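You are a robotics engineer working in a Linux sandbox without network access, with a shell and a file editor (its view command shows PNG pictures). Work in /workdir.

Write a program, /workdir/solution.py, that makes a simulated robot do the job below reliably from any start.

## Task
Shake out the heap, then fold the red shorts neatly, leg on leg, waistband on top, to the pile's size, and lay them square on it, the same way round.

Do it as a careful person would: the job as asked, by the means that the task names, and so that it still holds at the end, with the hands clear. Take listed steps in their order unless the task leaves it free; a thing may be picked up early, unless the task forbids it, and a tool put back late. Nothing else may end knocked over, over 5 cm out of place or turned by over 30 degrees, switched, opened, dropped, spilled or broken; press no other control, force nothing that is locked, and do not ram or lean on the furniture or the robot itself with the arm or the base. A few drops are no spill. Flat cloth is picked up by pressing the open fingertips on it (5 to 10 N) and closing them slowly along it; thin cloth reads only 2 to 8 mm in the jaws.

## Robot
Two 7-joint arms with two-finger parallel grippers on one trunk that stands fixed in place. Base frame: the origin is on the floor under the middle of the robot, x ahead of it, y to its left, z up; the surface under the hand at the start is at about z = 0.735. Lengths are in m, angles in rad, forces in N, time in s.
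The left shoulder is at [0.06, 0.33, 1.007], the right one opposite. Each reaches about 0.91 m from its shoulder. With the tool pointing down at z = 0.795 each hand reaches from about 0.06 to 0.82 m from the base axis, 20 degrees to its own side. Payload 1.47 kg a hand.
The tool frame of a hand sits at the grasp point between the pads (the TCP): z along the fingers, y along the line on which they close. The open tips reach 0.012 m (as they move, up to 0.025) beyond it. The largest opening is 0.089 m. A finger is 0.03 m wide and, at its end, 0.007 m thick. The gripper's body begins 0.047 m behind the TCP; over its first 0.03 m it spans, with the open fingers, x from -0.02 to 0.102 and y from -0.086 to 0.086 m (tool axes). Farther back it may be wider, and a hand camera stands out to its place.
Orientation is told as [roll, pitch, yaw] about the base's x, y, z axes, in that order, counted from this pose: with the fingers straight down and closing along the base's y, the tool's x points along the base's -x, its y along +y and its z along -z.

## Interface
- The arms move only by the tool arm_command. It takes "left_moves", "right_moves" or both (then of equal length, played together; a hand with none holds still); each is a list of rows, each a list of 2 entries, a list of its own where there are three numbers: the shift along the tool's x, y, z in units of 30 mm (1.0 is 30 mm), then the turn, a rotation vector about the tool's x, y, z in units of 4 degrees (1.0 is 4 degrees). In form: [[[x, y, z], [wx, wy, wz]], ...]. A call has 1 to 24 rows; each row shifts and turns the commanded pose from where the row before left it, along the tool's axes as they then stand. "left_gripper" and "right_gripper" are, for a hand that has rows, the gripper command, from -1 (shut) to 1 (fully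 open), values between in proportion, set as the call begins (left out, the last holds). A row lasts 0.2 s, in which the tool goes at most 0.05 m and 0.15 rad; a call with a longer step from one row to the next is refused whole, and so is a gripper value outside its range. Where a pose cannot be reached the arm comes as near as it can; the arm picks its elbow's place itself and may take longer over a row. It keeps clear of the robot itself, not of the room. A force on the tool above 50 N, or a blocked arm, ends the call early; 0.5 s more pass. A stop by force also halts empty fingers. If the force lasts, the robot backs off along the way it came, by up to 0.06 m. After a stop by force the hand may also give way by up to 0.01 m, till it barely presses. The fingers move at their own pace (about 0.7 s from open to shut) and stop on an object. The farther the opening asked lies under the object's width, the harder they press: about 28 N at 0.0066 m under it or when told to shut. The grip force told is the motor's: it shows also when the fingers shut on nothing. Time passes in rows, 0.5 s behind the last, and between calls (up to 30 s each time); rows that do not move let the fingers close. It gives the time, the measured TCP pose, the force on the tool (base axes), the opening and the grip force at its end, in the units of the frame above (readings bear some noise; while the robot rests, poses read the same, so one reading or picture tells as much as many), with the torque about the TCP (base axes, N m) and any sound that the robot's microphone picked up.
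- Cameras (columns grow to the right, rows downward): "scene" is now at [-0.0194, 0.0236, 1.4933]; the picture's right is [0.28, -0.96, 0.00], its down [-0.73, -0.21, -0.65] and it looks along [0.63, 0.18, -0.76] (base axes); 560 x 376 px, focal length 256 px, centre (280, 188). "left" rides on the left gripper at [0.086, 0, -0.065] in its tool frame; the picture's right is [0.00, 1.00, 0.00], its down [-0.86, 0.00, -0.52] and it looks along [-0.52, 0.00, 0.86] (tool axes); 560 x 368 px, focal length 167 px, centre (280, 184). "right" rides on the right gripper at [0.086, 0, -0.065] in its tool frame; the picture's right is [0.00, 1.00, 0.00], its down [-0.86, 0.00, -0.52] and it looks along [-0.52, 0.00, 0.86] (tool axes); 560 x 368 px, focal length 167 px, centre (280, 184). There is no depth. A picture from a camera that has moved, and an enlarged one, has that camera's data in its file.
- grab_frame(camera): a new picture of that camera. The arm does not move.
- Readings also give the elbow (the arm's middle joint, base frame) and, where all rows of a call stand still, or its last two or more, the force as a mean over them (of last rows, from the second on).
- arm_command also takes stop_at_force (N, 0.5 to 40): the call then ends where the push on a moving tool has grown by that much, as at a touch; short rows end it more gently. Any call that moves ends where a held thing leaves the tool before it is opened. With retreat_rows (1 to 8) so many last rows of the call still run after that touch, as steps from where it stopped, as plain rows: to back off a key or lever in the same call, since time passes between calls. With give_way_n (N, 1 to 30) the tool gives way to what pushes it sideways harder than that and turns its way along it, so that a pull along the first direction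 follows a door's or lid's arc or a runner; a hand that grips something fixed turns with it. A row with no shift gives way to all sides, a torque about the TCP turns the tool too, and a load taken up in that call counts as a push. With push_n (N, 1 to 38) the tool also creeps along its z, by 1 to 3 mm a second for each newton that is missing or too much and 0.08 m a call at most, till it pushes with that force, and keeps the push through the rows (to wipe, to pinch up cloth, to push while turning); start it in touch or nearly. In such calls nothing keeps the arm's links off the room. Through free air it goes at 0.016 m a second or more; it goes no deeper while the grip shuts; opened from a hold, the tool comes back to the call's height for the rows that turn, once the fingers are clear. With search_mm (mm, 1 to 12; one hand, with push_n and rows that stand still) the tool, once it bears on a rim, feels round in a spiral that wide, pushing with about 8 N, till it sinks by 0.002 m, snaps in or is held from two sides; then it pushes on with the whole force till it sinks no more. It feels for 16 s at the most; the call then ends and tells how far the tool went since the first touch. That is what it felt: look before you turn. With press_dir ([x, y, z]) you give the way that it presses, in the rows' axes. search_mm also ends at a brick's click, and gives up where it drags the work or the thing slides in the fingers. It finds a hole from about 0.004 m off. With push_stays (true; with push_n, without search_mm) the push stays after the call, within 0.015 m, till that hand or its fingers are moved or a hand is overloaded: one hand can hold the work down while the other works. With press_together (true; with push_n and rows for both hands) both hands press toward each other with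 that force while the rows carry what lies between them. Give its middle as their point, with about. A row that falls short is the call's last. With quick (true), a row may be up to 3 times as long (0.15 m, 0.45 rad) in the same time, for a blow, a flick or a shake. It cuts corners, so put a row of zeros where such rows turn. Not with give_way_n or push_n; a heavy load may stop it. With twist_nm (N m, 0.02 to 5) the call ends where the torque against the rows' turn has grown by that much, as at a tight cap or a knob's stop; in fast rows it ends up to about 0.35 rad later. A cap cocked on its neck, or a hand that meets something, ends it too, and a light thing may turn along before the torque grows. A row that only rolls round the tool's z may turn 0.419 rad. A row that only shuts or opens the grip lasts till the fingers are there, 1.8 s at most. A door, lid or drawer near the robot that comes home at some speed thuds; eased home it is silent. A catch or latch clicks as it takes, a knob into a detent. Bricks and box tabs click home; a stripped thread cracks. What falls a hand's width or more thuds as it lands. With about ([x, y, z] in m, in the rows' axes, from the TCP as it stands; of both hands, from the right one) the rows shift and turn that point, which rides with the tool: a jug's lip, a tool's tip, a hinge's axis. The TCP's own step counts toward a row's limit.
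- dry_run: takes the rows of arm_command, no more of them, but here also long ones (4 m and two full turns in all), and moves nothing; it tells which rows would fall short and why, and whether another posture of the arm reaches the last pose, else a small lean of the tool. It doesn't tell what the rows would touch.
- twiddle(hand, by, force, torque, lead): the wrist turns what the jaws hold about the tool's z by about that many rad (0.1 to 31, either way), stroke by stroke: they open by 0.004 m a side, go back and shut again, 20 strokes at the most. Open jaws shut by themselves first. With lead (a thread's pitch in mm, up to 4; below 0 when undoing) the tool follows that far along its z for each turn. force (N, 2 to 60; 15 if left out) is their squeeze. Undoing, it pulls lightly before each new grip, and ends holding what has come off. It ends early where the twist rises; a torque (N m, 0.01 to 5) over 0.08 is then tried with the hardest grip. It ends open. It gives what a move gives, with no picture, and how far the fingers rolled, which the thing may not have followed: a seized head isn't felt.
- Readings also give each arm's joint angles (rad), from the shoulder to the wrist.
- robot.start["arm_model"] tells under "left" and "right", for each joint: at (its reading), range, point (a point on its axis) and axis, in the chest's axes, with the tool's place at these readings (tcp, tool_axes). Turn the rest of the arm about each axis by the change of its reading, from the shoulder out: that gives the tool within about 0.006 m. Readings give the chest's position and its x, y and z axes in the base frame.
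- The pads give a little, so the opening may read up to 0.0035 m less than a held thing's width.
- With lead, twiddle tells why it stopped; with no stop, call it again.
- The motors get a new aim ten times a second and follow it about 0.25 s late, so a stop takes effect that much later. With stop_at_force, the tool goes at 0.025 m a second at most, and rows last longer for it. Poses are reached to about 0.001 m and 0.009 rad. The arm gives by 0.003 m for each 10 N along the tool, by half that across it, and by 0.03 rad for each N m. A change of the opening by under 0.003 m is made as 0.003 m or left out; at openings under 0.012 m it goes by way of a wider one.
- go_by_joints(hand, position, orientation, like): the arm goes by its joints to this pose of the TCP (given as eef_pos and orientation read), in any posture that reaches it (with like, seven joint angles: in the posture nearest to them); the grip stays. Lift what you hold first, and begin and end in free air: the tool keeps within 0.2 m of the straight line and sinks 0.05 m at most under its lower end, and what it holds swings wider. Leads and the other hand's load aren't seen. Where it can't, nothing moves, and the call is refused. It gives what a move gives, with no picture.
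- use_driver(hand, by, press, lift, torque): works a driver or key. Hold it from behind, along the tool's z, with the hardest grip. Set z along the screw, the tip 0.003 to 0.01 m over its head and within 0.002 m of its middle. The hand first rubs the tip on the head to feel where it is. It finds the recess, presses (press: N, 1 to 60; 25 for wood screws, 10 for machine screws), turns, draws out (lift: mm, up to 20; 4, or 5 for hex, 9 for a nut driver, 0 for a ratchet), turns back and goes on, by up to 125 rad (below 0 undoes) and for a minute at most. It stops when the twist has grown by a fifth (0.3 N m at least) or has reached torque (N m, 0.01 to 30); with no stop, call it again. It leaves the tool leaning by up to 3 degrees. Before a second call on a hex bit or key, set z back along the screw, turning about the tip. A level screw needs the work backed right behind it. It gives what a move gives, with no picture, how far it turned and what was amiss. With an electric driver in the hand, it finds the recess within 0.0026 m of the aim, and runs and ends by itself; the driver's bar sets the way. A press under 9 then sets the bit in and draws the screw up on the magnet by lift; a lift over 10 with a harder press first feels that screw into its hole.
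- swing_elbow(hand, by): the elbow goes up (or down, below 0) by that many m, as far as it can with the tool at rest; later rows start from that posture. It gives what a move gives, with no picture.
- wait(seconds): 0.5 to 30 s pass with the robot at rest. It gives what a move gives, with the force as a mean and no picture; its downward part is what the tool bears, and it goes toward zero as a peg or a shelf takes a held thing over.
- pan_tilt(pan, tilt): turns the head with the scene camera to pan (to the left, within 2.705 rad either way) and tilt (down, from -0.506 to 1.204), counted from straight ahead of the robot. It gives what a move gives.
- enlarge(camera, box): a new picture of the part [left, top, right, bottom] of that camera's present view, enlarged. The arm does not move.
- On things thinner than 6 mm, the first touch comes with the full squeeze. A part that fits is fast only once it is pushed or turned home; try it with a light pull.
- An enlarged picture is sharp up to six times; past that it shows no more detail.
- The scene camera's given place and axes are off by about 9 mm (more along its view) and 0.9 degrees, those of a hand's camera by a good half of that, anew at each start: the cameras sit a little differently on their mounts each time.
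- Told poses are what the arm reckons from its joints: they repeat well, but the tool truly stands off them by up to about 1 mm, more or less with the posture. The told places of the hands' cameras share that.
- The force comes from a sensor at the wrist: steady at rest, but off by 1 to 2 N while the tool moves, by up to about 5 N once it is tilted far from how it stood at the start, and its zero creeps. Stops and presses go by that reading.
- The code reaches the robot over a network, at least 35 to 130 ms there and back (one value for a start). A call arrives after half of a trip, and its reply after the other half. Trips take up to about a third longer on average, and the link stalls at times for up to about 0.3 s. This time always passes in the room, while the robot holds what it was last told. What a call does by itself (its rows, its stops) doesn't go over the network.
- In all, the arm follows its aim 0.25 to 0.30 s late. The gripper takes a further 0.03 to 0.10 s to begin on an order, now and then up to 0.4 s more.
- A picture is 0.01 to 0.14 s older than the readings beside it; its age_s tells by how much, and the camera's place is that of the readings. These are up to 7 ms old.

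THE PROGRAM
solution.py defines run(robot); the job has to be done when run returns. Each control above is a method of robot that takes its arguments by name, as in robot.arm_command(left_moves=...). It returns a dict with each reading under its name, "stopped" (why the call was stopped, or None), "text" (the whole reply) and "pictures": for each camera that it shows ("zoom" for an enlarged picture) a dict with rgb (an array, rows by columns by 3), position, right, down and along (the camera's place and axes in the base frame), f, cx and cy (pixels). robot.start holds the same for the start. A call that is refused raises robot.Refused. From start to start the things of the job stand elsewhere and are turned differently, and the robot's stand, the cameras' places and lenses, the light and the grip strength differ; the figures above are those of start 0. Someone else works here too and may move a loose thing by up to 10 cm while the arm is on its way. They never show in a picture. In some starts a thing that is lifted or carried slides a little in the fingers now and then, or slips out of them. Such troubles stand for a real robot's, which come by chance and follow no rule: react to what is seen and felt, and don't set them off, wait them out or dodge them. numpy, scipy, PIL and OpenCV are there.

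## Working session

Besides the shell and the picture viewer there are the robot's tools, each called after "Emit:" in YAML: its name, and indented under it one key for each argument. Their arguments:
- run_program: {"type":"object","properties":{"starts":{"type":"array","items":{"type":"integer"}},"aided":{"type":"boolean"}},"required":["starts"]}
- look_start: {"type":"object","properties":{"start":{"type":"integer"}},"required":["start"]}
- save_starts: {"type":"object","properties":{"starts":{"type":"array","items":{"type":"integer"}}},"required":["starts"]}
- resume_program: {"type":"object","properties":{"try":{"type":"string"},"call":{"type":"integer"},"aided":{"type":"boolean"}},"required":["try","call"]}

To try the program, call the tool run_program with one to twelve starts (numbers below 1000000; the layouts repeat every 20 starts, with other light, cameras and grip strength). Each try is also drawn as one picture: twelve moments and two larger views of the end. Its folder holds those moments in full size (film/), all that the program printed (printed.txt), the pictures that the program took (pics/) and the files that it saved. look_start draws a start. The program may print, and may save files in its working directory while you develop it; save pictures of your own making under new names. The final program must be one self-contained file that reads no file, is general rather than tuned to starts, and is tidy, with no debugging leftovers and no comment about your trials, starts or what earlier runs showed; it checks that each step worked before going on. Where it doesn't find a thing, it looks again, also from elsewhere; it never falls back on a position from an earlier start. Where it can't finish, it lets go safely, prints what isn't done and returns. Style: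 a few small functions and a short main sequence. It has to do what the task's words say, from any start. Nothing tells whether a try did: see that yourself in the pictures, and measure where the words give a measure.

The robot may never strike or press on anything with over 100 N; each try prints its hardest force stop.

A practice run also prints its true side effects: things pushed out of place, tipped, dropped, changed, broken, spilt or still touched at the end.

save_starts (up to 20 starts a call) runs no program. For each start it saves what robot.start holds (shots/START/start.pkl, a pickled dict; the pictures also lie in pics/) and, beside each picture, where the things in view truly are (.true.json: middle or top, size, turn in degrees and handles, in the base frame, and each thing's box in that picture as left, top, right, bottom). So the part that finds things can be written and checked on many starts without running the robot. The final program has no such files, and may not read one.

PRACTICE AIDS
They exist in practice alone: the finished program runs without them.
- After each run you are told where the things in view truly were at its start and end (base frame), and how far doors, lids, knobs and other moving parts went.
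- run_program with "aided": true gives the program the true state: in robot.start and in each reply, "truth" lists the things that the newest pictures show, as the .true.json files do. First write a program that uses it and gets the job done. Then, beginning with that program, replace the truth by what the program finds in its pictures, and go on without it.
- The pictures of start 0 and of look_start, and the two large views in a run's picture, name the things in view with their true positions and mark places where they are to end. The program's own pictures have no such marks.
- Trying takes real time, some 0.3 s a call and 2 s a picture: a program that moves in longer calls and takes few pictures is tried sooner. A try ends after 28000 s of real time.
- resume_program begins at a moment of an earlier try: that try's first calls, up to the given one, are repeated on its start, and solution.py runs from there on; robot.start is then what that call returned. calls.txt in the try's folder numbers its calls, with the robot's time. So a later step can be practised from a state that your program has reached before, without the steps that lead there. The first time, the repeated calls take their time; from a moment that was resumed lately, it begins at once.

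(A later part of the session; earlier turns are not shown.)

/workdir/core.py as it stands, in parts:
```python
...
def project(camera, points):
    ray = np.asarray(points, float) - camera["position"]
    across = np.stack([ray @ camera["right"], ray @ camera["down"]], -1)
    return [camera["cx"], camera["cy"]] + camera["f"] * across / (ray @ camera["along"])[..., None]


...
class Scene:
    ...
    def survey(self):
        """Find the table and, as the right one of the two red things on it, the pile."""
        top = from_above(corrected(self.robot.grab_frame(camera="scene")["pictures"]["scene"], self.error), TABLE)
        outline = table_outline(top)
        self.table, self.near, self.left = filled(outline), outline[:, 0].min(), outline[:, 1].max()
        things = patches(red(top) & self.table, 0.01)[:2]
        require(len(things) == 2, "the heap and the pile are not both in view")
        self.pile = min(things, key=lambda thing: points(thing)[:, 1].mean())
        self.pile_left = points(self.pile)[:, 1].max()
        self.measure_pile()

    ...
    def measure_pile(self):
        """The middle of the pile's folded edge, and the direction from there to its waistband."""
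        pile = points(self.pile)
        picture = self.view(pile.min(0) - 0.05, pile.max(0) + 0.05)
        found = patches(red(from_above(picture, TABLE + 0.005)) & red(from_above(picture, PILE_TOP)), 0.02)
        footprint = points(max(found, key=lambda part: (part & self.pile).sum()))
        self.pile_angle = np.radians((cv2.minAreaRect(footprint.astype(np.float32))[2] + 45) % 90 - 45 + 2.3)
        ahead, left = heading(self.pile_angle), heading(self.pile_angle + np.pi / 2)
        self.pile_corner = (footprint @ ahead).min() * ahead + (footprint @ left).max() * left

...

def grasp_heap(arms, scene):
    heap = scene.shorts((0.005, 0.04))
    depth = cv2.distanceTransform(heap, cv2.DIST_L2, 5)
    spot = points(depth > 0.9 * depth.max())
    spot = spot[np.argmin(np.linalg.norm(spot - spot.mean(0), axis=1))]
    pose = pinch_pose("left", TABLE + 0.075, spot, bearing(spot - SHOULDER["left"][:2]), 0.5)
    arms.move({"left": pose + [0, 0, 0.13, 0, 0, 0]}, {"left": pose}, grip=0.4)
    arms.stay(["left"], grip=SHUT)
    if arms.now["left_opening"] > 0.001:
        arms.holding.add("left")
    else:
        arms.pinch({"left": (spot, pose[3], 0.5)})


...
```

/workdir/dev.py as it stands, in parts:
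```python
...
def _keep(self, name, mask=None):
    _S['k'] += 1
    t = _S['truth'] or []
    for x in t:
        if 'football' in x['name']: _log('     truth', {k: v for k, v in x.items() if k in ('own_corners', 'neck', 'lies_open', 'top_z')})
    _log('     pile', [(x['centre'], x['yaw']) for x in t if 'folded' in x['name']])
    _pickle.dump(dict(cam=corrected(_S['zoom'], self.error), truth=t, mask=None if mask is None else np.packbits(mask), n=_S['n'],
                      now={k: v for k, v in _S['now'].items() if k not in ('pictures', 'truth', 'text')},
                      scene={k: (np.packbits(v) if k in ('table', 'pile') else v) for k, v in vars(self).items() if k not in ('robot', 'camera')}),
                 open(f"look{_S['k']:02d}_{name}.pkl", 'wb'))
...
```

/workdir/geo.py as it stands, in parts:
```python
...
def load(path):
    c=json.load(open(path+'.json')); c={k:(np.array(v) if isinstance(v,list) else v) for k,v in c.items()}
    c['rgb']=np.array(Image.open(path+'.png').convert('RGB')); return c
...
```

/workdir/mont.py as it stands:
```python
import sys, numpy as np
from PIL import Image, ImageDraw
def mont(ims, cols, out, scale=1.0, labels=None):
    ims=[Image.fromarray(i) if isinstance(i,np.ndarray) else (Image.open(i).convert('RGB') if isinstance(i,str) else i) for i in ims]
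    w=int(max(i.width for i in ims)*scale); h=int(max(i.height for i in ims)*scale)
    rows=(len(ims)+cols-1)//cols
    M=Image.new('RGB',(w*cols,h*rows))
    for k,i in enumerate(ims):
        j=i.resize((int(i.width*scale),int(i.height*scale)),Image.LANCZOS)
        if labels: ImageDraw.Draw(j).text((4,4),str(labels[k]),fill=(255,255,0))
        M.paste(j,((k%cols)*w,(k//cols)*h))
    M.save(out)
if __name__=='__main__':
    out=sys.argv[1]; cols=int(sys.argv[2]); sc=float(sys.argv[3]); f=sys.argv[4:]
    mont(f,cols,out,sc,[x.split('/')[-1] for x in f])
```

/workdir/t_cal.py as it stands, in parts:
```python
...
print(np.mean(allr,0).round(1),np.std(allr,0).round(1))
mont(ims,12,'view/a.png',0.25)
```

Emit:
run_program:
  starts: [0,1,2,3,4,5,6,7,10,11,12,14]
  aided: true

```text
start 0: the program ran to its end; ended at 196 s after 87 calls; force stops 0; side effects: shorts on the floor; picture: runs/006_start0/film.png
truly, at the start (base frame, m): red football shorts middle [0.581, 0.169, 0.768], its own corners (two of the hem, then the upper outer ends) [[0.53, 0.179, 0.736], [0.535, 0.061, 0.736], [0.644, 0.047, 0.739], [0.671, 0.197, 0.738]], the middle of its top edge [0.6, 0.092, 0.736], 18% lying open; folded red shorts middle [0.667, -0.266, 0.759], turned -79.0 degrees; folded red shorts middle [0.661, -0.261, 0.743], turned -81.0 degrees
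truly, at the end (base frame, m): red football shorts middle [0.283, 0.215, 0.019], its own corners (two of the hem, then the upper outer ends) [[0.428, 0.016, 0.001], [0.369, 0.527, 0.002], [0.082, 0.347, 0.002], [0.151, 0.015, 0.077]], the middle of its top edge [0.132, 0.188, 0.052], 56% lying open
truly, parts that move: light switch rocker turns from -7 (shut) to 7 (open) degrees: 7 at the start, 7 to 7 on the way, 7 at the end
Starting over: the shorts are not in view
Starting over: the fingers missed the cloth
Starting over: the shorts are not in view
returned at 195.9

start 1: the program ran to its end; ended at 209 s after 94 calls; force stops 0; side effects: shorts on the floor; picture: runs/006_start1/film.png
truly, at the start (base frame, m): red football shorts middle [0.529, 0.051, 0.768], its own corners (two of the hem, then the upper outer ends) [[0.58, 0.042, 0.736], [0.575, 0.159, 0.736], [0.466, 0.173, 0.739], [0.439, 0.024, 0.738]], the middle of its top edge [0.51, 0.128, 0.736], 18% lying open; folded red shorts middle [0.579, -0.278, 0.759], turned -83.0 degrees; folded red shorts middle [0.572, -0.276, 0.743], turned -86.0 degrees
truly, at the end (base frame, m): red football shorts middle [0.302, 0.325, 0.017], its own corners (two of the hem, then the upper outer ends) [[0.3, 0.055, 0.001], [0.124, 0.49, 0.007], [0.372, 0.562, 0.03], [0.363, 0.382, 0.044]], the middle of its top edge [0.288, 0.435, 0.031], 43% lying open
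truly, parts that move: light switch rocker turns from -7 (shut) to 7 (open) degrees: 7 at the start, 7 to 7 on the way, 7 at the end
Starting over: the fingers missed the cloth
Starting over: the fingers missed the cloth
Starting over: the shorts are not in view
returned at 209.1

start 2: the program ran to its end; ended at 104 s after 54 calls; force stops 0; side effects: shorts on the floor; picture: runs/006_start2/film.png
truly, at the start (base frame, m): red football shorts middle [0.481, 0.219, 0.768], its own corners (two of the hem, then the upper outer ends) [[0.43, 0.229, 0.736], [0.435, 0.111, 0.736], [0.544, 0.097, 0.739], [0.571, 0.246, 0.738]], the middle of its top edge [0.5, 0.142, 0.736], 18% lying open; folded red shorts middle [0.451, -0.158, 0.759], turned -86.0 degrees; folded red shorts middle [0.444, -0.158, 0.743], turned -88.0 degrees
truly, at the end (base frame, m): red football shorts middle [0.202, 0.406, 0.015], its own corners (two of the hem, then the upper outer ends) [[0.207, 0.605, 0.001], [0.181, 0.048, 0.05], [0.086, 0.413, 0.007], [0.259, 0.667, 0.009]], the middle of its top edge [0.229, 0.532, 0.031], 42% lying open
truly, parts that move: light switch rocker turns from -7 (shut) to 7 (open) degrees: 7 at the start, 7 to 7 on the way, 7 at the end
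Starting over: the fingers missed the cloth
Starting over: the shorts are not in view
Starting over: the shorts are not in view
returned at 103.6

start 3: the program ran to its end; ended at 284 s after 123 calls; force stops 0; side effects: shorts is still touched; picture: runs/006_start3/film.png
truly, at the start (base frame, m): red football shorts middle [0.529, 0.051, 0.768], its own corners (two of the hem, then the upper outer ends) [[0.58, 0.041, 0.736], [0.575, 0.159, 0.736], [0.466, 0.173, 0.739], [0.439, 0.024, 0.738]], the middle of its top edge [0.51, 0.128, 0.736], 18% lying open; folded red shorts middle [0.543, -0.327, 0.759], turned -110.0 degrees; folded red shorts middle [0.548, -0.313, 0.743], turned -113.0 degrees
truly, at the end (base frame, m): red football shorts middle [0.352, 0.207, 0.734], its own corners (two of the hem, then the upper outer ends) [[0.262, -0.089, 0.791], [0.635, 0.243, 0.751], [0.284, 0.443, 0.717], [0.386, 0.294, 0.754]], the middle of its top edge [0.275, 0.384, 0.662], 51% lying open; towel middle [0.797, 0.467, 0.753], its own corners [[0.835, 0.506, 0.736], [0.878, 0.398, 0.736], [0.818, 0.354, 0.736], [0.724, 0.528, 0.736]], 30% lying open; folded red shorts middle [0.543, -0.327, 0.759], turned -110.0 degrees; folded red shorts middle [0.548, -0.313, 0.743], turned -113.0 degrees
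truly, parts that move: light switch rocker turns from -7 (shut) to 7 (open) degrees: 7 at the start, 7 to 7 on the way, 7 at the end
Starting over: the fingers missed the cloth
Starting over: the fingers missed the cloth
time limit

start 4: the program ran to its end; ended at 281 s after 115 calls; force stops 0; side effects: shorts is still touched; picture: runs/006_start4/film.png
truly, at the start (base frame, m): red football shorts middle [0.531, 0.019, 0.768], its own corners (two of the hem, then the upper outer ends) [[0.48, 0.029, 0.736], [0.485, -0.089, 0.736], [0.594, -0.103, 0.739], [0.621, 0.046, 0.738]], the middle of its top edge [0.55, -0.058, 0.736], 18% lying open; folded red shorts middle [0.609, -0.428, 0.759], turned -99.0 degrees
truly, at the end (base frame, m): red football shorts middle [0.494, -0.182, 0.994], its own corners (two of the hem, then the upper outer ends) [[0.466, -0.181, 1.392], [0.454, -0.106, 0.756], [0.543, -0.194, 0.755], [0.457, -0.132, 0.93]], the middle of its top edge [0.444, -0.26, 0.843], 12% lying open; folded red shorts middle [0.609, -0.428, 0.759], turned -99.0 degrees; folded red shorts middle [0.605, -0.419, 0.743], turned -102.0 degrees
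truly, parts that move: light switch rocker turns from -7 (shut) to 7 (open) degrees: 7 at the start, 7 to 7 on the way, 7 at the end
Starting over: the fingers missed the cloth
Starting over: the fingers missed the cloth
time limit

start 5: the program ran to its end; ended at 214 s after 87 calls; force stops 0; side effects: shorts on the floor; picture: runs/006_start5/film.png
truly, at the start (base frame, m): red football shorts middle [0.581, 0.069, 0.768], its own corners (two of the hem, then the upper outer ends) [[0.53, 0.079, 0.736], [0.535, -0.039, 0.736], [0.644, -0.053, 0.739], [0.671, 0.097, 0.738]], the middle of its top edge [0.6, -0.008, 0.736], 18% lying open; folded red shorts middle [0.607, -0.381, 0.759], turned -93.0 degrees; folded red shorts middle [0.599, -0.379, 0.743], turned -95.0 degrees
truly, at the end (base frame, m): red football shorts middle [0.282, 0.094, 0.026], its own corners (two of the hem, then the upper outer ends) [[0.211, -0.112, 0.001], [0.235, 0.304, 0.001], [0.232, 0.275, 0.037], [0.178, -0.068, 0.065]], the middle of its top edge [0.208, 0.111, 0.05], 30% lying open; folded red shorts middle [0.607, -0.381, 0.759], turned -93.0 degrees
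truly, parts that move: light switch rocker turns from -7 (shut) to 7 (open) degrees: 7 at the start, 7 to 7 on the way, 7 at the end
Starting over: the shorts are not in view
Starting over: the fingers missed the cloth
Starting over: the shorts are not in view
returned at 213.6

start 6: the program ran to its end; ended at 177 s after 81 calls; force stops 0; side effects: shorts on the floor; picture: runs/006_start6/film.png
truly, at the start (base frame, m): red football shorts middle [0.581, 0.219, 0.768], its own corners (two of the hem, then the upper outer ends) [[0.53, 0.229, 0.736], [0.535, 0.111, 0.736], [0.644, 0.097, 0.739], [0.671, 0.247, 0.738]], the middle of its top edge [0.6, 0.142, 0.736], 18% lying open; folded red shorts middle [0.581, -0.174, 0.759], turned -74.0 degrees; folded red shorts middle [0.572, -0.167, 0.743], turned -76.0 degrees
truly, at the end (base frame, m): red football shorts middle [0.313, 0.426, 0.008], its own corners (two of the hem, then the upper outer ends) [[0.351, 0.243, 0.001], [0.521, 0.526, 0.027], [0.17, 0.653, 0.008], [0.051, 0.323, 0.011]], the middle of its top edge [0.109, 0.48, 0.004], 73% lying open
truly, parts that move: light switch rocker turns from -7 (shut) to 7 (open) degrees: 7 at the start, 7 to 7 on the way, 7 at the end
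Starting over: the shorts are not in view
Starting over: the cloth lies out of reach
Starting over: the shorts are not in view
returned at 177.4

start 7: the program ran to its end; ended at 285 s after 121 calls; force stops 0; side effects: shorts is still touched; picture: runs/006_start7/film.png
truly, at the start (base frame, m): red football shorts middle [0.431, 0.019, 0.768], its own corners (two of the hem, then the upper outer ends) [[0.38, 0.029, 0.736], [0.385, -0.089, 0.736], [0.494, -0.103, 0.739], [0.521, 0.046, 0.738]], the middle of its top edge [0.45, -0.058, 0.736], 18% lying open; folded red shorts middle [0.463, -0.397, 0.759], turned -99.0 degrees; folded red shorts middle [0.458, -0.388, 0.743], turned -101.0 degrees
truly, at the end (base frame, m): red football shorts middle [0.45, 0.199, 0.752], its own corners (two of the hem, then the upper outer ends) [[0.677, 0.396, 0.764], [0.692, 0.07, 0.737], [0.261, 0.022, 0.782], [0.267, 0.345, 0.81]], the middle of its top edge [0.32, 0.195, 0.781], 65% lying open; towel middle [0.666, 0.42, 0.749], its own corners [[0.735, 0.457, 0.736], [0.743, 0.348, 0.736], [0.6, 0.285, 0.736], [0.62, 0.48, 0.736]], 33% lying open
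truly, parts that move: light switch rocker turns from -7 (shut) to 7 (open) degrees: 7 at the start, 7 to 7 on the way, 7 at the end
Starting over: the lower leg does not lie flat
time limit

start 10: the program ran to its end; ended at 282 s after 118 calls; force stops 0; side effects: shorts is still touched; picture: runs/006_start10/film.png
truly, at the start (base frame, m): red football shorts middle [0.581, 0.019, 0.768], its own corners (two of the hem, then the upper outer ends) [[0.53, 0.029, 0.736], [0.535, -0.089, 0.736], [0.644, -0.103, 0.739], [0.671, 0.047, 0.738]], the middle of its top edge [0.6, -0.058, 0.736], 18% lying open; folded red shorts middle [0.664, -0.326, 0.759], turned -97.0 degrees; folded red shorts middle [0.657, -0.319, 0.743], turned -99.0 degrees
truly, at the end (base frame, m): red football shorts middle [0.604, 0.135, 1.141], its own corners (two of the hem, then the upper outer ends) [[0.563, 0.487, 1.225], [0.596, -0.127, 1.258], [0.591, -0.101, 1.087], [0.623, 0.221, 0.931]], the middle of its top edge [0.612, 0.059, 1.0], 22% lying open; light switch rocker middle [0.985, 0.4, 1.193], turned to 7.0 degrees (shut -7.0, open 7.0)
truly, parts that move: light switch rocker turns from -7 (shut) to 7 (open) degrees: 7 at the start, 7 to 7 on the way, 7 at the end
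Starting over: the shorts are not in view
Starting over: the fingers missed the cloth
time limit

start 11: the program ran to its end; ended at 218 s after 90 calls; force stops 0; side effects: none; picture: runs/006_start11/film.png
truly, at the start (base frame, m): red football shorts middle [0.531, 0.119, 0.768], its own corners (two of the hem, then the upper outer ends) [[0.48, 0.129, 0.736], [0.485, 0.011, 0.736], [0.594, -0.003, 0.739], [0.621, 0.146, 0.738]], the middle of its top edge [0.55, 0.042, 0.736], 18% lying open; folded red shorts middle [0.62, -0.32, 0.759], turned -111.0 degrees; folded red shorts middle [0.626, -0.306, 0.743], turned -114.0 degrees
truly, at the end (base frame, m): red football shorts middle [0.464, 0.193, 0.742], its own corners (two of the hem, then the upper outer ends) [[0.585, 0.353, 0.741], [0.295, 0.16, 0.569], [0.581, 0.075, 0.745], [0.602, 0.112, 0.763]], the middle of its top edge [0.564, 0.106, 0.744], 37% lying open
truly, parts that move: light switch rocker turns from -7 (shut) to 7 (open) degrees: 7 at the start, 7 to 7 on the way, 7 at the end
Starting over: the fingers missed the cloth
Starting over: the fingers missed the cloth
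art.items()}, **options)
    ~~~~~~~~~^^^^^^^^^^^^^^^^^^^^^^^^^^^^^^^^^^^^^^^^^^^^^^^^^^^^^^^^^^^^^^^^^^^^^^^^^^^
  File "solution.py", line 107, in send
    require(not lost, "the cloth slipped from the fingers")
    ~~~~~~~^^^^^^^^^^^^^^^^^^^^^^^^^^^^^^^^^^^^^^^^^^^^^^^^
  File "solution.py", line 23, in require
    raise Setback(otherwise)
<run_path>.Setback: the cloth slipped from the fingers

start 12: the program ran to its end; ended at 280 s after 114 calls; force stops 0; side effects: shorts is still touched; picture: runs/006_start12/film.png
truly, at the start (base frame, m): red football shorts middle [0.529, 0.051, 0.768], its own corners (two of the hem, then the upper outer ends) [[0.58, 0.042, 0.736], [0.575, 0.159, 0.736], [0.466, 0.173, 0.739], [0.439, 0.024, 0.738]], the middle of its top edge [0.51, 0.128, 0.736], 18% lying open; folded red shorts middle [0.592, -0.368, 0.759], turned -70.0 degrees; folded red shorts middle [0.58, -0.358, 0.743], turned -73.0 degrees
truly, at the end (base frame, m): red football shorts middle [0.463, 0.293, 0.752], its own corners (two of the hem, then the upper outer ends) [[0.478, 0.6, 0.754], [0.448, 0.089, 0.769], [0.486, 0.08, 0.746], [0.585, 0.23, 0.762]], the middle of its top edge [0.484, 0.14, 0.742], 33% lying open; folded red shorts middle [0.592, -0.368, 0.759], turned -70.0 degrees
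truly, parts that move: light switch rocker turns from -7 (shut) to 7 (open) degrees: 7 at the start, 7 to 7 on the way, 7 at the end
Starting over: the fingers missed the cloth
Starting over: the fingers missed the cloth
time limit

start 14: the program ran to its end; ended at 114 s after 57 calls; force stops 0; side effects: shorts on the floor; picture: runs/006_start14/film.png
truly, at the start (base frame, m): red football shorts middle [0.529, 0.051, 0.768], its own corners (two of the hem, then the upper outer ends) [[0.58, 0.042, 0.736], [0.575, 0.159, 0.736], [0.466, 0.173, 0.739], [0.439, 0.024, 0.738]], the middle of its top edge [0.51, 0.128, 0.736], 18% lying open; folded red shorts middle [0.626, -0.384, 0.759], turned -88.0 degrees; folded red shorts middle [0.619, -0.385, 0.743], turned -90.0 degrees
truly, at the end (base frame, m): red football shorts middle [0.218, 0.131, 0.03], its own corners (two of the hem, then the upper outer ends) [[0.207, 0.493, 0.01], [0.216, -0.136, 0.015], [0.222, -0.098, 0.07], [0.108, 0.125, 0.071]], the middle of its top edge [0.212, 0.076, 0.08], 47% lying open
truly, parts that move: light switch rocker turns from -7 (shut) to 7 (open) degrees: 7 at the start, 7 to 7 on the way, 7 at the end
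Starting over: the fingers missed the cloth
Starting over: the shorts are not in view
Starting over: the shorts are not in view
returned at 114.0
```

```bash
cd /workdir && cat > sl.py <<'E'
"""montage of the logged looks: sl.py cols scale globs..."""
import sys,glob,pickle,numpy as np,cv2,geo
from mont import mont
def onplane(c,uv,z):
    uv=np.asarray(uv,float); d=c['along']+(uv[...,:1]-c['cx'])/c['f']*c['right']+(uv[...,1:]-c['cy'])/c['f']*c['down']
    return c['position']+d*((z-c['position'][2])/d[...,2:])
def crop(d,res=0.0025,pile=False):
    s=d['scene']; box=(s['near']-0.08,s['near']+0.64,s['pile_left']-0.12,s['pile_left']+0.86); z=0.74
    if pile:
        c=s['pile_corner']; box=(c[0]-0.14,c[0]+0.40,c[1]-0.48,c[1]+0.255); res=res*0.75; z=0.767
    o=geo.top(d['cam'],*box,res,z=z,grid=0.1)
    t=[t for t in d['truth'] if 'football' in t['name']]
    if t:
        for n,p in zip(['H','h','w','W','n'],t[0]['own_corners']+[t[0]['neck']]):
            q=onplane(d['cam'],geo.project(d['cam'],p),z)
            u=(int((box[3]-q[1])/res),int((box[1]-q[0])/res)); cv2.circle(o,u,2,(0,255,0),-1); cv2.putText(o,n,(u[0]+4,u[1]),0,0.5,(0,255,255),1)
    return o
if __name__=='__main__':
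    f=[x for a in sys.argv[3:] for x in sorted(glob.glob(a))]
    if not any('pile' in a for a in sys.argv[3:]): f=[x for x in f if not(('01_pile' in x) or 'grasp_heap' in x)]
    mont([crop(pickle.load(open(x,'rb')),pile=x.endswith('_pile.pkl')) for x in f],int(sys.argv[1]),'view/a.png',float(sys.argv[2]),[x[9:-4].replace('start','').replace('look','') for x in f])
E
for s in 0 1 2 3 4 5 6 7 10 11 12 14; do echo == $s; grep -B3 SETBACK runs/006_start$s/log.txt | grep -E '^#|SETB' | cut -c1-250; done; python3 sl.py 7 0.62 'runs/006_start[0-3]/look*.pkl'
```

```text
== 0
#42 [hang_by_waist/spread/move] t=82.0 w=822 l:[0.267, 0.558, 0.795, 0.002, 0.008, -0.501] F=[-0.2, -2.9, -1.7] op=0.0055 r:[0.267, -0.066, 0.796, 0.182, -0.3, 0.203] F=[0.4, 3.2, -1.4] op=0.0035 
#43 [hang_by_waist/shorts] enlarge
!!! SETBACK the shorts are not in view
#84 [hang_by_waist/pinch/stay] t=189.3 w=1865 l:[0.584, 0.345, 0.759, 2.096, 0.003, -0.001] F=[-1.1, -0.6, 4.8] op=0.0 r:[0.556, 0.079, 0.759, -1.896, 0.0, 0.0] F=[-1.4, -1.2, 3.9] op=0.0 
!!! SETBACK the fingers missed the cloth
#85 [recover/park/move] t=194.8 w=1908 l:[0.329, 0.6, 1.017, -0.0, -0.0, -0.001] F=[-0.2, 0.3, -0.1] op=0.0581 r:[0.33, -0.6, 1.019, 0.0, 0.0, -0.002] F=[0.1, 0.0, 0.3] op=0.0581 
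#86 [grasp_heap/shorts] enlarge
!!! SETBACK the shorts are not in view
== 1
#49 [hang_by_waist/pinch/stay] t=100.7 w=947 l:[0.248, 0.541, 0.796, -0.0, 0.004, -0.504] F=[1.2, 0.8, -2.5] op=0.004 r:[0.628, 0.114, 0.761, -1.467, -0.013, 0.151] F=[-2.7, -0.6, 7.7] op=0.0 
!!! SETBACK the fingers missed the cloth
#91 [hang_by_waist/pinch/stay] t=202.5 w=1970 l:[0.344, 0.496, 0.763, 1.903, 0.113, -0.329] F=[-0.4, 1.5, 3.2] op=0.0 r:[0.355, 0.141, 0.76, -1.576, 0.0, 0.0] F=[-0.1, -0.9, 2.6] op=0.0 
!!! SETBACK the fingers missed the cloth
#92 [recover/park/move] t=207.9 w=1980 l:[0.33, 0.601, 1.018, -0.004, -0.004, -0.007] F=[0.6, -0.4, -0.8] op=0.0573 r:[0.329, -0.6, 1.019, -0.004, 0.003, 0.002] F=[0.3, 0.0, 0.3] op=0.0579 
#93 [grasp_heap/shorts] enlarge
!!! SETBACK the shorts are not in view
== 2
#49 [hang_by_waist/pinch/stay] t=96.3 w=971 l:[0.341, 0.578, 0.76, 1.774, 0.002, 0.002] F=[-1.5, -1.5, 5.3] op=0.0 r:[0.272, 0.099, 0.76, -1.444, 0.002, 0.002] F=[-1.0, -2.4, 5.5] op=0.0 
!!! SETBACK the fingers missed the cloth
#50 [recover/park/move] t=101.2 w=1006 l:[0.331, 0.601, 1.019, -0.001, 0.001, -0.003] F=[0.4, -0.3, 0.5] op=0.0577 r:[0.33, -0.6, 1.018, 0.004, 0.002, 0.003] F=[-0.1, -0.4, 0.3] op=0.0581 
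#51 [grasp_heap/shorts] enlarge
!!! SETBACK the shorts are not in view
#52 [recover/park/move] t=102.4 w=1015 l:[0.33, 0.599, 1.02, -0.0, 0.0, 0.005] F=[0.2, -0.5, -0.2] op=0.0577 r:[0.33, -0.6, 1.02, 0.002, 0.002, 0.001] F=[0.2, -0.3, 0.2] op=0.0581 
#53 [grasp_heap/shorts] enlarge
!!! SETBACK the shorts are not in view
== 3
#49 [hang_by_waist/pinch/stay] t=97.7 w=1001 l:[0.249, 0.512, 0.796, 0.011, 0.003, -0.501] F=[0.9, 1.3, -1.5] op=0.0048 r:[0.626, 0.078, 0.759, -1.545, 0.002, 0.0] F=[-0.7, -0.9, 2.5] op=0.0 
!!! SETBACK the fingers missed the cloth
#88 [hang_by_waist/pinch/stay] t=193.0 w=1929 l:[0.405, 0.422, 0.759, -1.376, -0.002, -0.0] F=[-2.1, -0.6, 5.9] op=0.0 r:[0.251, -0.099, 0.794, 0.127, -0.445, 0.17] F=[0.3, 0.3, -2.3] op=0.0038 
!!! SETBACK the fingers missed the cloth
== 4
#50 [hang_by_waist/pinch/stay] t=105.6 w=976 l:[0.565, 0.196, 0.759, -1.533, -0.0, 0.0] F=[-1.3, 0.2, 5.9] op=0.0 r:[0.25, -0.235, 0.795, 0.025, -0.687, 0.498] F=[1.2, 0.5, -2.6] op=0.0036 
!!! SETBACK the fingers missed the cloth
#96 [hang_by_waist/pinch/stay] t=220.1 w=2054 l:[0.574, 0.165, 0.76, 1.51, 0.007, 0.002] F=[0.5, 0.4, 5.8] op=0.0 r:[0.249, -0.218, 0.794, -0.101, -0.691, 0.497] F=[0.9, 0.7, -2.7] op=0.0044 
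!!! SETBACK the fingers missed the cloth
== 5
#42 [hang_by_waist/spread/move] t=95.8 w=933 l:[0.27, 0.411, 0.795, 0.008, -0.172, -0.681] F=[-0.2, -2.9, -0.8] op=0.0032 r:[0.27, -0.169, 0.796, -0.244, -0.565, 0.39] F=[0.3, 2.7, -2.0] op=0.0041 
#43 [hang_by_waist/shorts] enlarge
!!! SETBACK the shorts are not in view
#84 [hang_by_waist/pinch/stay] t=205.4 w=1937 l:[0.571, 0.31, 0.759, 2.275, 0.0, -0.0] F=[-0.7, -0.2, 4.9] op=0.0 r:[0.607, 0.014, 0.759, -1.932, 0.004, 0.006] F=[-2.6, -0.7, 5.4] op=0.0 
!!! SETBACK the fingers missed the cloth
#85 [recover/park/move] t=211.6 w=1980 l:[0.33, 0.6, 1.017, 0.002, -0.002, -0.003] F=[0.4, -0.3, 0.1] op=0.058 r:[0.33, -0.599, 1.016, -0.002, -0.004, 0.0] F=[0.2, 0.4, -0.3] op=0.058 
#86 [grasp_heap/shorts] enlarge
!!! SETBACK the shorts are not in view
== 6
#42 [hang_by_waist/spread/move] t=81.7 w=828 l:[0.267, 0.653, 0.795, 0.01, 0.001, -0.497] F=[1.1, -1.4, -1.9] op=0.0048 r:[0.267, 0.053, 0.795, -0.053, -0.061, 0.444] F=[0.6, 3.7, -0.5] op=0.0041 
#43 [hang_by_waist/shorts] enlarge
!!! SETBACK the shorts are not in view
#78 [hang_by_waist/let_go/stay] t=170.4 w=1767 l:[0.267, 0.655, 0.795, 0.002, -0.001, -0.5] F=[0.8, 0.6, 0.2] op=0.0581 r:[0.266, 0.052, 0.797, 0.506, -0.061, 0.444] F=[0.4, 1.2, 1.0] op=0.0571 
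!!! SETBACK the cloth lies out of reach
#79 [recover/park/move] t=175.5 w=1784 l:[0.33, 0.6, 1.02, -0.0, 0.002, 0.005] F=[0.0, 0.0, 0.0] op=0.0581 r:[0.331, -0.599, 1.022, 0.006, 0.004, 0.0] F=[0.1, 0.2, 0.0] op=0.0571 
#80 [grasp_heap/shorts] enlarge
!!! SETBACK the shorts are not in view
== 7
#74 [fold_legs/shorts] enlarge
!!! SETBACK the lower leg does not lie flat
== 10
#42 [hang_by_waist/spread/move] t=90.8 w=854 l:[0.269, 0.503, 0.796, 0.0, -0.002, -0.501] F=[0.0, -3.3, -1.3] op=0.0035 r:[0.27, -0.133, 0.795, 0.109, -0.482, 0.23] F=[0.2, 2.4, -1.6] op=0.0039 
#43 [hang_by_waist/shorts] enlarge
!!! SETBACK the shorts are not in view
#87 [hang_by_waist/pinch/stay] t=193.6 w=1930 l:[0.412, 0.271, 0.759, 1.562, 0.004, -0.0] F=[-3.1, -0.3, 5.5] op=0.0 r:[0.269, -0.107, 0.795, -0.084, -0.421, 0.235] F=[0.5, -1.1, -2.0] op=0.0039 
!!! SETBACK the fingers missed the cloth
== 11
#48 [hang_by_waist/pinch/stay] t=100.6 w=992 l:[0.324, 0.43, 0.763, 1.294, -0.128, -0.426] F=[-0.4, 0.3, 1.0] op=0.0 r:[0.25, -0.099, 0.795, 0.131, -0.419, 0.142] F=[-0.2, 0.0, -2.6] op=0.0043 
!!! SETBACK the fingers missed the cloth
#88 [hang_by_waist/pinch/stay] t=208.3 w=1918 l:[0.565, 0.321, 0.762, 2.147, -0.002, -0.01] F=[-2.7, -3.6, 6.2] op=0.0025 r:[0.558, 0.037, 0.762, -1.92, -0.002, 0.008] F=[-2.5, 3.4, 5.9] op=0.0 
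!!! SETBACK the fingers missed the cloth
#90 [recover/move] t=218.2 w=1997 l:[0.537, 0.171, 1.219, 0.555, 0.086, -0.057] F=[0.3, 0.0, -0.2] op=0.0 r:[0.33, -0.603, 1.019, -0.002, 0.002, -0.007] F=[0.0, -0.2, 0.2] op=0.0573 stopped in row 22 (left hand): the held thing left the tool; the com
!!! SETBACK the cloth slipped from the fingers
== 12
#49 [hang_by_waist/pinch/stay] t=103.5 w=979 l:[0.25, 0.467, 0.795, 0.003, -0.087, -0.592] F=[0.0, -0.2, -2.9] op=0.0039 r:[0.608, 0.046, 0.76, -1.426, 0.004, 0.003] F=[0.2, 0.2, 0.1] op=0.0 
!!! SETBACK the fingers missed the cloth
#96 [hang_by_waist/pinch/stay] t=230.6 w=2144 l:[0.25, 0.447, 0.796, 0.004, -0.142, -0.622] F=[0.2, 0.2, -3.2] op=0.0036 r:[0.582, 0.089, 0.759, -1.386, 0.002, -0.002] F=[-2.1, -0.6, 6.8] op=0.0 
!!! SETBACK the fingers missed the cloth
== 14
#52 [hang_by_waist/pinch/stay] t=106.9 w=1020 l:[0.279, 0.415, 0.731, 0.051, -0.447, -0.023] F=[0.3, -0.1, 0.1] op=0.0 r:[0.322, 0.033, 0.759, -1.578, 0.002, -0.0] F=[0.8, 0.8, 4.2] op=0.0 
!!! SETBACK the fingers missed the cloth
#53 [recover/park/move] t=111.5 w=1054 l:[0.33, 0.599, 1.02, 0.004, -0.002, -0.0] F=[0.2, -0.1, 0.4] op=0.0584 r:[0.329, -0.601, 1.018, 0.004, -0.002, 0.002] F=[1.0, 0.3, -0.6] op=0.0584 
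#54 [grasp_heap/shorts] enlarge
!!! SETBACK the shorts are not in view
#55 [recover/park/move] t=112.8 w=1065 l:[0.329, 0.6, 1.02, -0.006, -0.002, 0.002] F=[0.4, 0.3, 0.1] op=0.0584 r:[0.33, -0.6, 1.02, -0.0, -0.0, 0.0] F=[0.4, 0.1, -0.6] op=0.0584 
#56 [grasp_heap/shorts] enlarge
!!! SETBACK the shorts are not in view
```

View /workdir/view/a.png

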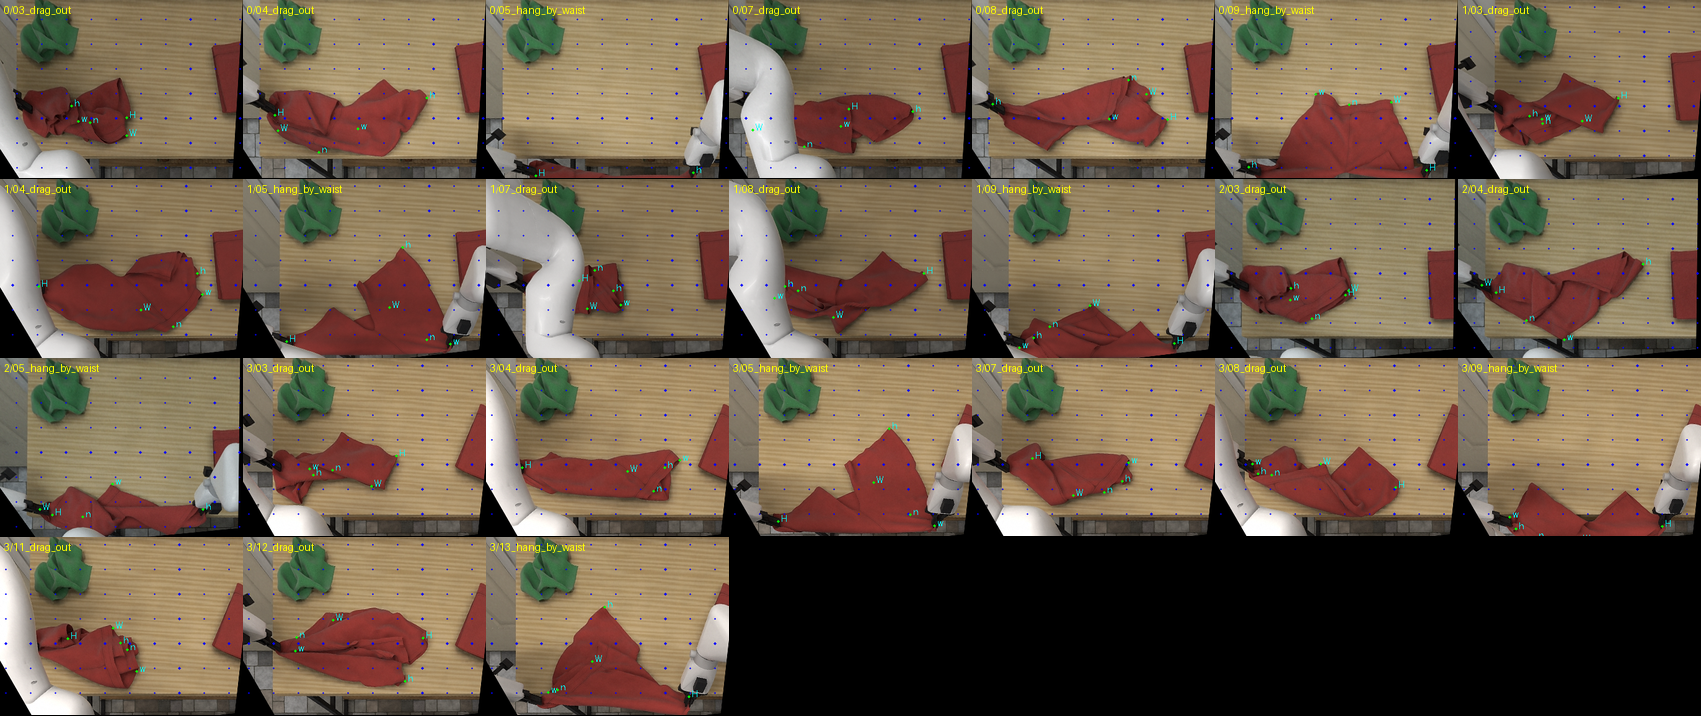

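```bash
cd /workdir && python3 sl.py 7 0.62 'runs/006_start[4-7]/look*.pkl' 'runs/006_start1[0-4]/look*.pkl'; grep -v '  q ' runs/006_start7/log.txt | cut -c1-260 | sed -n 55,115p
```

```text
#45 [hang_by_waist/let_go/stay] t=91.3 w=896 l:[0.251, 0.425, 0.795, 0.004, -0.216, -0.677] F=[0.0, -0.3, 0.7] op=0.0581 r:[0.25, -0.189, 0.795, 0.006, -0.66, 0.345] F=[-0.1, -0.5, 0.0] op=0.0581 
#46 [hang_by_waist/pinch/move] t=96.7 w=907 l:[0.529, 0.242, 0.869, 1.842, -0.02, -0.06] F=[0.0, 0.1, 0.1] op=0.0581 r:[0.52, -0.091, 0.868, -1.898, -0.057, 0.03] F=[0.4, -0.3, -0.2] op=0.0581 
#47 [hang_by_waist/pinch/move] t=98.3 w=912 l:[0.554, 0.226, 0.777, 2.004, -0.002, 0.005] F=[0.3, -0.1, 0.2] op=0.0581 r:[0.543, -0.081, 0.776, -2.06, -0.001, -0.003] F=[0.1, 0.2, 0.4] op=0.0581 
#48 [hang_by_waist/pinch/stay] t=99.9 w=925 l:[0.553, 0.227, 0.762, 2.004, -0.0, 0.005] F=[0.0, 0.0, 0.3] op=0.0581 r:[0.542, -0.081, 0.762, -2.06, -0.001, -0.002] F=[0.3, -0.3, 0.5] op=0.0581 
#49 [hang_by_waist/pinch/stay] t=101.5 w=941 l:[0.554, 0.226, 0.759, 2.002, -0.003, 0.003] F=[-1.4, 0.7, 7.0] op=0.0588 r:[0.543, -0.081, 0.76, -2.06, -0.003, 0.004] F=[-1.3, -1.2, 7.4] op=0.0593 
#50 [hang_by_waist/pinch/stay] t=102.7 w=952 l:[0.554, 0.224, 0.763, 2.004, 0.001, -0.002] F=[-1.8, -1.8, 7.4] op=0.0281 r:[0.543, -0.078, 0.764, -2.062, -0.004, 0.008] F=[-1.1, 2.4, 7.3] op=0.0293 
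#51 [hang_by_waist/pinch/stay] t=104.6 w=976 l:[0.555, 0.225, 0.763, 2.004, 0.003, 0.001] F=[-0.6, -1.8, 6.8] op=0.0031 r:[0.543, -0.078, 0.764, -2.06, 0.003, 0.002] F=[-1.0, 1.8, 7.0] op=0.0031 
#52 [lay_open/spread/stretch/move] t=107.9 w=1008 l:[0.55, 0.345, 1.266, 2.004, 0.896, -0.5] F=[-0.6, -0.5, -0.4] op=0.0029 r:[0.553, 0.055, 1.263, -2.066, 0.894, 0.489] F=[0.6, -0.4, -1.8] op=0.0031 
#53 [lay_open/spread/stretch/move] t=110.0 w=1025 l:[0.55, 0.372, 1.266, 2.002, 0.895, -0.502] F=[-0.8, -2.4, -0.6] op=0.0029 r:[0.552, 0.028, 1.264, -2.064, 0.895, 0.493] F=[-0.2, 1.7, -1.5] op=0.0031 stopped in row 1 (left hand): the force on the tool change
#54 [lay_open/spread/move] t=110.9 w=1032 l:[0.55, 0.366, 1.27, 2.002, 0.902, -0.499] F=[-1.0, -0.5, -0.5] op=0.0029 r:[0.551, 0.035, 1.27, -2.062, 0.902, 0.493] F=[0.0, 0.0, -1.2] op=0.0031 
#55 [lay_open/spread/shake] t=113.4 w=1060 l:[0.55, 0.365, 1.27, 2.002, 0.905, -0.498] F=[-0.9, -0.7, -0.2] op=0.0029 r:[0.551, 0.035, 1.27, -2.06, 0.903, 0.497] F=[-0.1, 0.2, -1.2] op=0.0031 
#56 [lay_open/spread/move] t=118.9 w=1141 l:[0.264, 0.363, 0.811, 2.007, -0.326, -0.707] F=[1.3, -0.4, 0.9] op=0.0029 r:[0.265, 0.037, 0.81, -2.058, -0.072, 0.384] F=[-0.2, -0.2, -0.5] op=0.0031 
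#57 [lay_open/spread/move] t=119.9 w=1160 l:[0.25, 0.364, 0.795, 2.005, -0.356, -0.774] F=[0.7, -0.2, 0.6] op=0.0029 r:[0.251, 0.035, 0.795, -2.062, -0.151, 0.378] F=[1.1, -0.4, -0.1] op=0.0031 
#58 [lay_open/let_go/stay] t=121.1 w=1175 l:[0.25, 0.364, 0.795, 2.003, -0.357, -0.774] F=[-0.2, -0.2, 0.8] op=0.0571 r:[0.251, 0.035, 0.795, -2.062, -0.151, 0.378] F=[0.9, -0.2, 0.1] op=0.0031 
#59 [lay_open/park/move] t=126.5 w=1244 l:[0.322, 0.571, 1.005, 0.244, -0.053, -0.098] F=[0.1, -0.1, 0.0] op=0.0571 r:[0.251, 0.035, 0.795, -2.062, -0.151, 0.378] F=[0.9, 0.1, -0.3] op=0.0031 
#60 [lay_open/park/move] t=127.7 w=1258 l:[0.33, 0.6, 1.02, 0.011, 0.003, -0.002] F=[-0.2, -0.2, 0.1] op=0.0571 r:[0.251, 0.035, 0.795, -2.062, -0.151, 0.378] F=[0.6, 0.1, -0.1] op=0.0031 
#61 [lay_open/shorts] enlarge
     truth {'top_z': 0.797, 'own_corners': [[0.65, 0.364, 0.76], [0.667, 0.026, 0.741], [0.247, 0.035, 0.781], [0.205, 0.359, 0.745]], 'lies_open': 0.71, 'neck': [0.254, 0.202, 0.777]}
     pile []
#62 [fold_legs/pinch/move] t=132.6 w=1311 l:[0.664, 0.002, 0.776, -0.11, -0.0, 0.0] F=[0.3, -0.2, 0.0] op=0.0571 r:[0.251, 0.035, 0.795, -2.062, -0.151, 0.378] F=[0.6, -0.1, -0.1] op=0.0031 
#63 [fold_legs/pinch/stay] t=134.2 w=1329 l:[0.664, 0.002, 0.76, -0.11, -0.0, 0.0] F=[-0.6, -0.2, 1.5] op=0.0576 r:[0.251, 0.035, 0.795, -2.062, -0.151, 0.378] F=[0.8, 0.0, -0.1] op=0.0031 
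#64 [fold_legs/pinch/stay] t=135.8 w=1352 l:[0.664, 0.002, 0.759, -0.111, 0.003, 0.005] F=[-1.6, 0.4, 6.2] op=0.0581 r:[0.251, 0.035, 0.795, -2.062, -0.151, 0.378] F=[0.8, -0.1, 0.0] op=0.0031 
#65 [fold_legs/pinch/stay] t=137.2 w=1369 l:[0.666, 0.003, 0.763, -0.114, 0.008, 0.009] F=[-0.2, 2.3, 8.6] op=0.0293 r:[0.251, 0.035, 0.795, -2.062, -0.151, 0.378] F=[0.8, -0.2, -0.2] op=0.0031 
#66 [fold_legs/pinch/stay] t=138.6 w=1389 l:[0.664, 0.001, 0.764, -0.115, 0.007, 0.002] F=[-0.5, 0.6, 7.2] op=0.0077 r:[0.251, 0.035, 0.795, -2.062, -0.151, 0.378] F=[1.0, -0.1, -0.2] op=0.0031 
#67 [fold_legs/move] t=144.1 w=1459 l:[0.619, 0.159, 0.966, 0.661, -0.01, -0.251] F=[0.0, -0.2, -0.7] op=0.0067 r:[0.334, -0.065, 0.977, 0.364, -0.026, 0.314] F=[0.4, 0.2, -1.1] op=0.0031 
#68 [fold_legs/move] t=145.4 w=1476 l:[0.61, 0.187, 0.999, 0.804, 0.005, -0.3] F=[0.2, 0.1, -0.5] op=0.0067 r:[0.349, -0.082, 0.999, 0.8, 0.002, 0.291] F=[0.6, 0.8, -0.7] op=0.0031 
#69 [fold_legs/stretch/move] t=149.9 w=1525 l:[0.38, 0.226, 1.37, 1.569, 0.902, -0.501] F=[-0.8, -0.7, -0.7] op=0.0067 r:[0.38, -0.121, 1.26, 1.566, 0.904, 0.501] F=[0.0, 0.1, -0.6] op=0.0031 
#70 [fold_legs/stretch/move] t=153.3 w=1553 l:[0.381, 0.284, 1.369, 1.569, 0.902, -0.501] F=[-0.9, -3.0, -1.4] op=0.0067 r:[0.38, -0.181, 1.259, 1.567, 0.903, 0.504] F=[0.0, 2.4, 0.0] op=0.0031 stopped in row 2 (right hand): the force on the tool changed by as
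#71 [fold_legs/move] t=154.1 w=1559 l:[0.38, 0.278, 1.371, 1.571, 0.902, -0.5] F=[-1.1, -1.2, -0.8] op=0.0067 r:[0.38, -0.172, 1.26, 1.57, 0.903, 0.497] F=[0.3, 0.9, -0.8] op=0.0031 
#72 [fold_legs/shake] t=156.2 w=1577 l:[0.38, 0.278, 1.372, 1.574, 0.897, -0.503] F=[-0.9, -1.2, -1.0] op=0.0067 r:[0.38, -0.172, 1.261, 1.572, 0.902, 0.499] F=[0.2, 1.1, -0.7] op=0.0031 
#73 [fold_legs/move] t=161.3 w=1636 l:[0.73, 0.278, 1.002, 1.568, 0.301, -0.503] F=[-0.5, -0.4, -0.3] op=0.0067 r:[0.73, -0.173, 0.89, 1.566, 0.301, 0.504] F=[-0.2, 0.7, -0.4] op=0.0031 
#74 [fold_legs/shorts] enlarge
     truth {'top_z': 1.013, 'own_corners': [[0.33, 0.098, 0.761], [0.749, 0.254, 0.979], [0.733, -0.164, 0.882], [0.461, -0.11, 0.749]], 'lies_open': 0.47, 'neck': [0.61, -0.134, 0.758]}
     pile [([0.458, -0.388, 0.743], -101.0), ([0.463, -0.397, 0.759], -99.0)]
!!! SETBACK the lower leg does not lie flat
#75 [recover/let_go/stay] t=163.4 w=1655 l:[0.731, 0.277, 1.002, 1.568, 0.301, -0.503] F=[-0.5, -0.2, -0.3] op=0.0067 r:[0.73, -0.172, 0.89, 1.575, 0.298, 0.507] F=[0.0, -0.1, 0.2] op=0.0571 
#76 [recover/park/move] t=168.0 w=1689 l:[0.731, 0.277, 1.002, 1.568, 0.301, -0.503] F=[-0.5, -0.5, -0.4] op=0.0067 r:[0.328, -0.598, 1.022, -0.004, -0.004, -0.002] F=[-0.5, 0.0, 0.1] op=0.0571 
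#77 [recover/move] t=174.3 w=1739 l:[0.436, 0.011, 1.173, -0.0, 0.0, 0.002] F=[-0.4, -0.1, -0.9] op=0.0065 r:[0.328, -0.598, 1.022, -0.006, -0.003, -0.002] F=[0.2, 0.1, 0.3] op=0.0571 
#78 [recover/move] t=176.4 w=1759 l:[0.435, -0.021, 0.885, -0.0, -0.002, 0.003] F=[-0.2, -0.1, 0.1] op=0.0065 r:[0.328, -0.598, 1.022, -0.006, -0.003, -0.002] F=[-0.1, -0.1, 0.2] op=0.0571 
#79 [recover/let_go/stay] t=177.8 w=1771 l:[0.435, -0.021, 0.885, -0.0, -0.002, 0.002] F=[-0.2, 0.1, 0.1] op=0.0576 r:[0.328, -0.598, 1.022, -0.006, -0.003, -0.002] F=[0.1, -0.1, 0.1] op=0.0571 
#80 [recover/park/move] t=182.5 w=1783 l:[0.328, 0.598, 1.019, 0.006, -0.002, 0.001] F=[-0.1, 0.2, 0.1] op=0.0576 r:[0.328, -0.598, 1.022, -0.006, -0.003, -0.002] F=[-0.1, 0.0, 0.3] op=0.0571 
#81 [grasp_heap/shorts] enlarge
     truth {'top_z': 0.831, 'own_corners': [[0.323, 0.101, 0.749], [0.46, -0.024, 0.762], [0.396, -0.037, 0.746], [0.424, -0.1, 0.743]], 'lies_open': 0.2, 'neck': [0.389, -0.052, 0.746]}
     pile [([0.463, -0.397, 0.759], -99.0), ([0.458, -0.388, 0.743], -101.0)]
#82 [grasp_heap/move] t=186.4 w=1793 l:[0.372, 0.027, 0.811, -0.772, 0.001, 0.001] F=[-0.1, 0.2, 0.4] op=0.0629 r:[0.328, -0.598, 1.022, -0.004, -0.004, -0.004] F=[0.2, 0.1, 0.1] op=0.0571 
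#83 [grasp_heap/stay] t=189.9 w=1841 l:[0.371, 0.027, 0.812, -0.772, 0.005, -0.002] F=[0.4, -0.1, 0.5] op=0.0125 r:[0.328, -0.598, 1.022, -0.006, -0.004, -0.002] F=[0.2, 0.1, 0.0] op=0.0571 
#84 [hang_by_far_corners/drag_out/move] t=194.1 w=1887 l:[0.421, -0.143, 1.399, -0.001, 0.53, -0.687] F=[-0.5, -0.2, -1.8] op=0.012 r:[0.328, -0.598, 1.022, -0.006, -0.004, -0.002] F=[0.1, 0.0, 0.1] op=0.0571 
#85 [hang_by_far_corners/drag_out/shake] t=196.5 w=1908 l:[0.421, -0.142, 1.399, 0.005, 0.531, -0.688] F=[-0.7, -0.1, -1.7] op=0.012 r:[0.328, -0.598, 1.022, -0.006, -0.004, -0.002] F=[0.0, 0.1, 0.2] op=0.0571 
#86 [hang_by_far_corners/drag_out/move] t=201.3 w=1956 l:[0.423, 0.497, 0.795, -0.002, 0.001, -0.304] F=[0.0, -2.0, 0.7] op=0.012 r:[0.328, -0.598, 1.022, -0.006, -0.004, -0.002] F=[0.2, 0.0, 0.0] op=0.0571 
#87 [hang_by_far_corners/drag_out/shorts] enlarge
     truth {'top_z': 0.795, 'own_corners': [[0.451, 0.133, 0.736], [0.442, 0.463, 0.741], [0.351, 0.23, 0.762], [0.284, 0.099, 0.746]], 'lies_open': 0.36, 'neck': [0.336, 0.194, 0.756]}
     pile [([0.463, -0.397, 0.759], -99.0), ([0.458, -0.388, 0.743], -101.0)]
#88 [hang_by_far_corners/let_go/stay] t=202.8 w=1967 l:[0.423, 0.498, 0.795, 0.0, 0.002, -0.304] F=[-0.1, -0.3, 0.3] op=0.0576 r:[0.328, -0.598, 1.022, -0.006, -0.004, -0.002] F=[0.1, 0.0, 0.0] op=0.0571 
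#89 [hang_by_far_corners/pinch/move] t=206.2 w=1974 l:[0.439, 0.119, 0.776, -0.557, -0.002, 0.006] F=[-0.3, -0.4, 0.4] op=0.0576 r:[0.328, -0.598, 1.022, -0.006, -0.004, -0.003] F=[0.1, 0.1, -0.1] op=0.0571 
#90 [hang_by_far_corners/pinch/stay] t=207.8 w=1990 l:[0.44, 0.119, 0.762, -0.557, -0.001, 0.006] F=[-0.6, 0.2, 3.5] op=0.0581 r:[0.328, -0.598, 1.022, -0.006, -0.004, -0.002] F=[0.1, 0.0, 0.1] op=0.0571 
#91 [hang_by_far_corners/pinch/stay] t=209.3 w=2005 l:[0.44, 0.119, 0.761, -0.555, 0.004, 0.01] F=[-0.7, 1.2, 6.7] op=0.0583 r:[0.328, -0.598, 1.022, -0.006, -0.004, -0.002] F=[0.0, -0.2, 0.1] op=0.0571 
#92 [hang_by_far_corners/pinch/stay] t=210.5 w=2017 l:[0.443, 0.12, 0.764, -0.553, 0.008, 0.006] F=[2.9, 2.2, 8.3] op=0.0295 r:[0.328, -0.598, 1.022, -0.006, -0.004, -0.002] F=[0.0, -0.1, 0.1] op=0.0571 
#93 [hang_by_far_corners/pinch/stay] t=216.1 w=2068 l:[0.44, 0.119, 0.765, -0.556, 0.003, 0.001] F=[-1.4, 0.2, 6.9] op=0.0031 r:[0.328, -0.598, 1.022, -0.006, -0.004, -0.002] F=[-0.1, -0.1, 0.0] op=0.0571 
#94 [hang_by_far_corners/drag_out/move] t=220.6 w=2102 l:[0.42, -0.144, 1.396, -0.003, 0.522, -0.689] F=[-0.9, -0.6, -1.3] op=0.0029 r:[0.328, -0.598, 1.022, -0.006, -0.004, -0.002] F=[0.0, -0.1, 0.1] op=0.0571 
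#95 [hang_by_far_corners/drag_out/shake] t=223.2 w=2120 l:[0.42, -0.144, 1.396, -0.003, 0.521, -0.689] F=[-0.8, -0.2, -1.6] op=0.0029 r:[0.328, -0.598, 1.022, -0.006, -0.004, -0.002] F=[0.1, 0.2, 0.0] op=0.0571 
#96 [hang_by_far_corners/drag_out/move] t=228.3 w=2150 l:[0.421, 0.498, 0.795, 0.005, 0.007, -0.302] F=[-0.1, -0.9, -0.2] op=0.0029 r:[0.328, -0.598, 1.022, -0.006, -0.004, -0.002] F=[0.2, 0.1, -0.1] op=0.0571 
```

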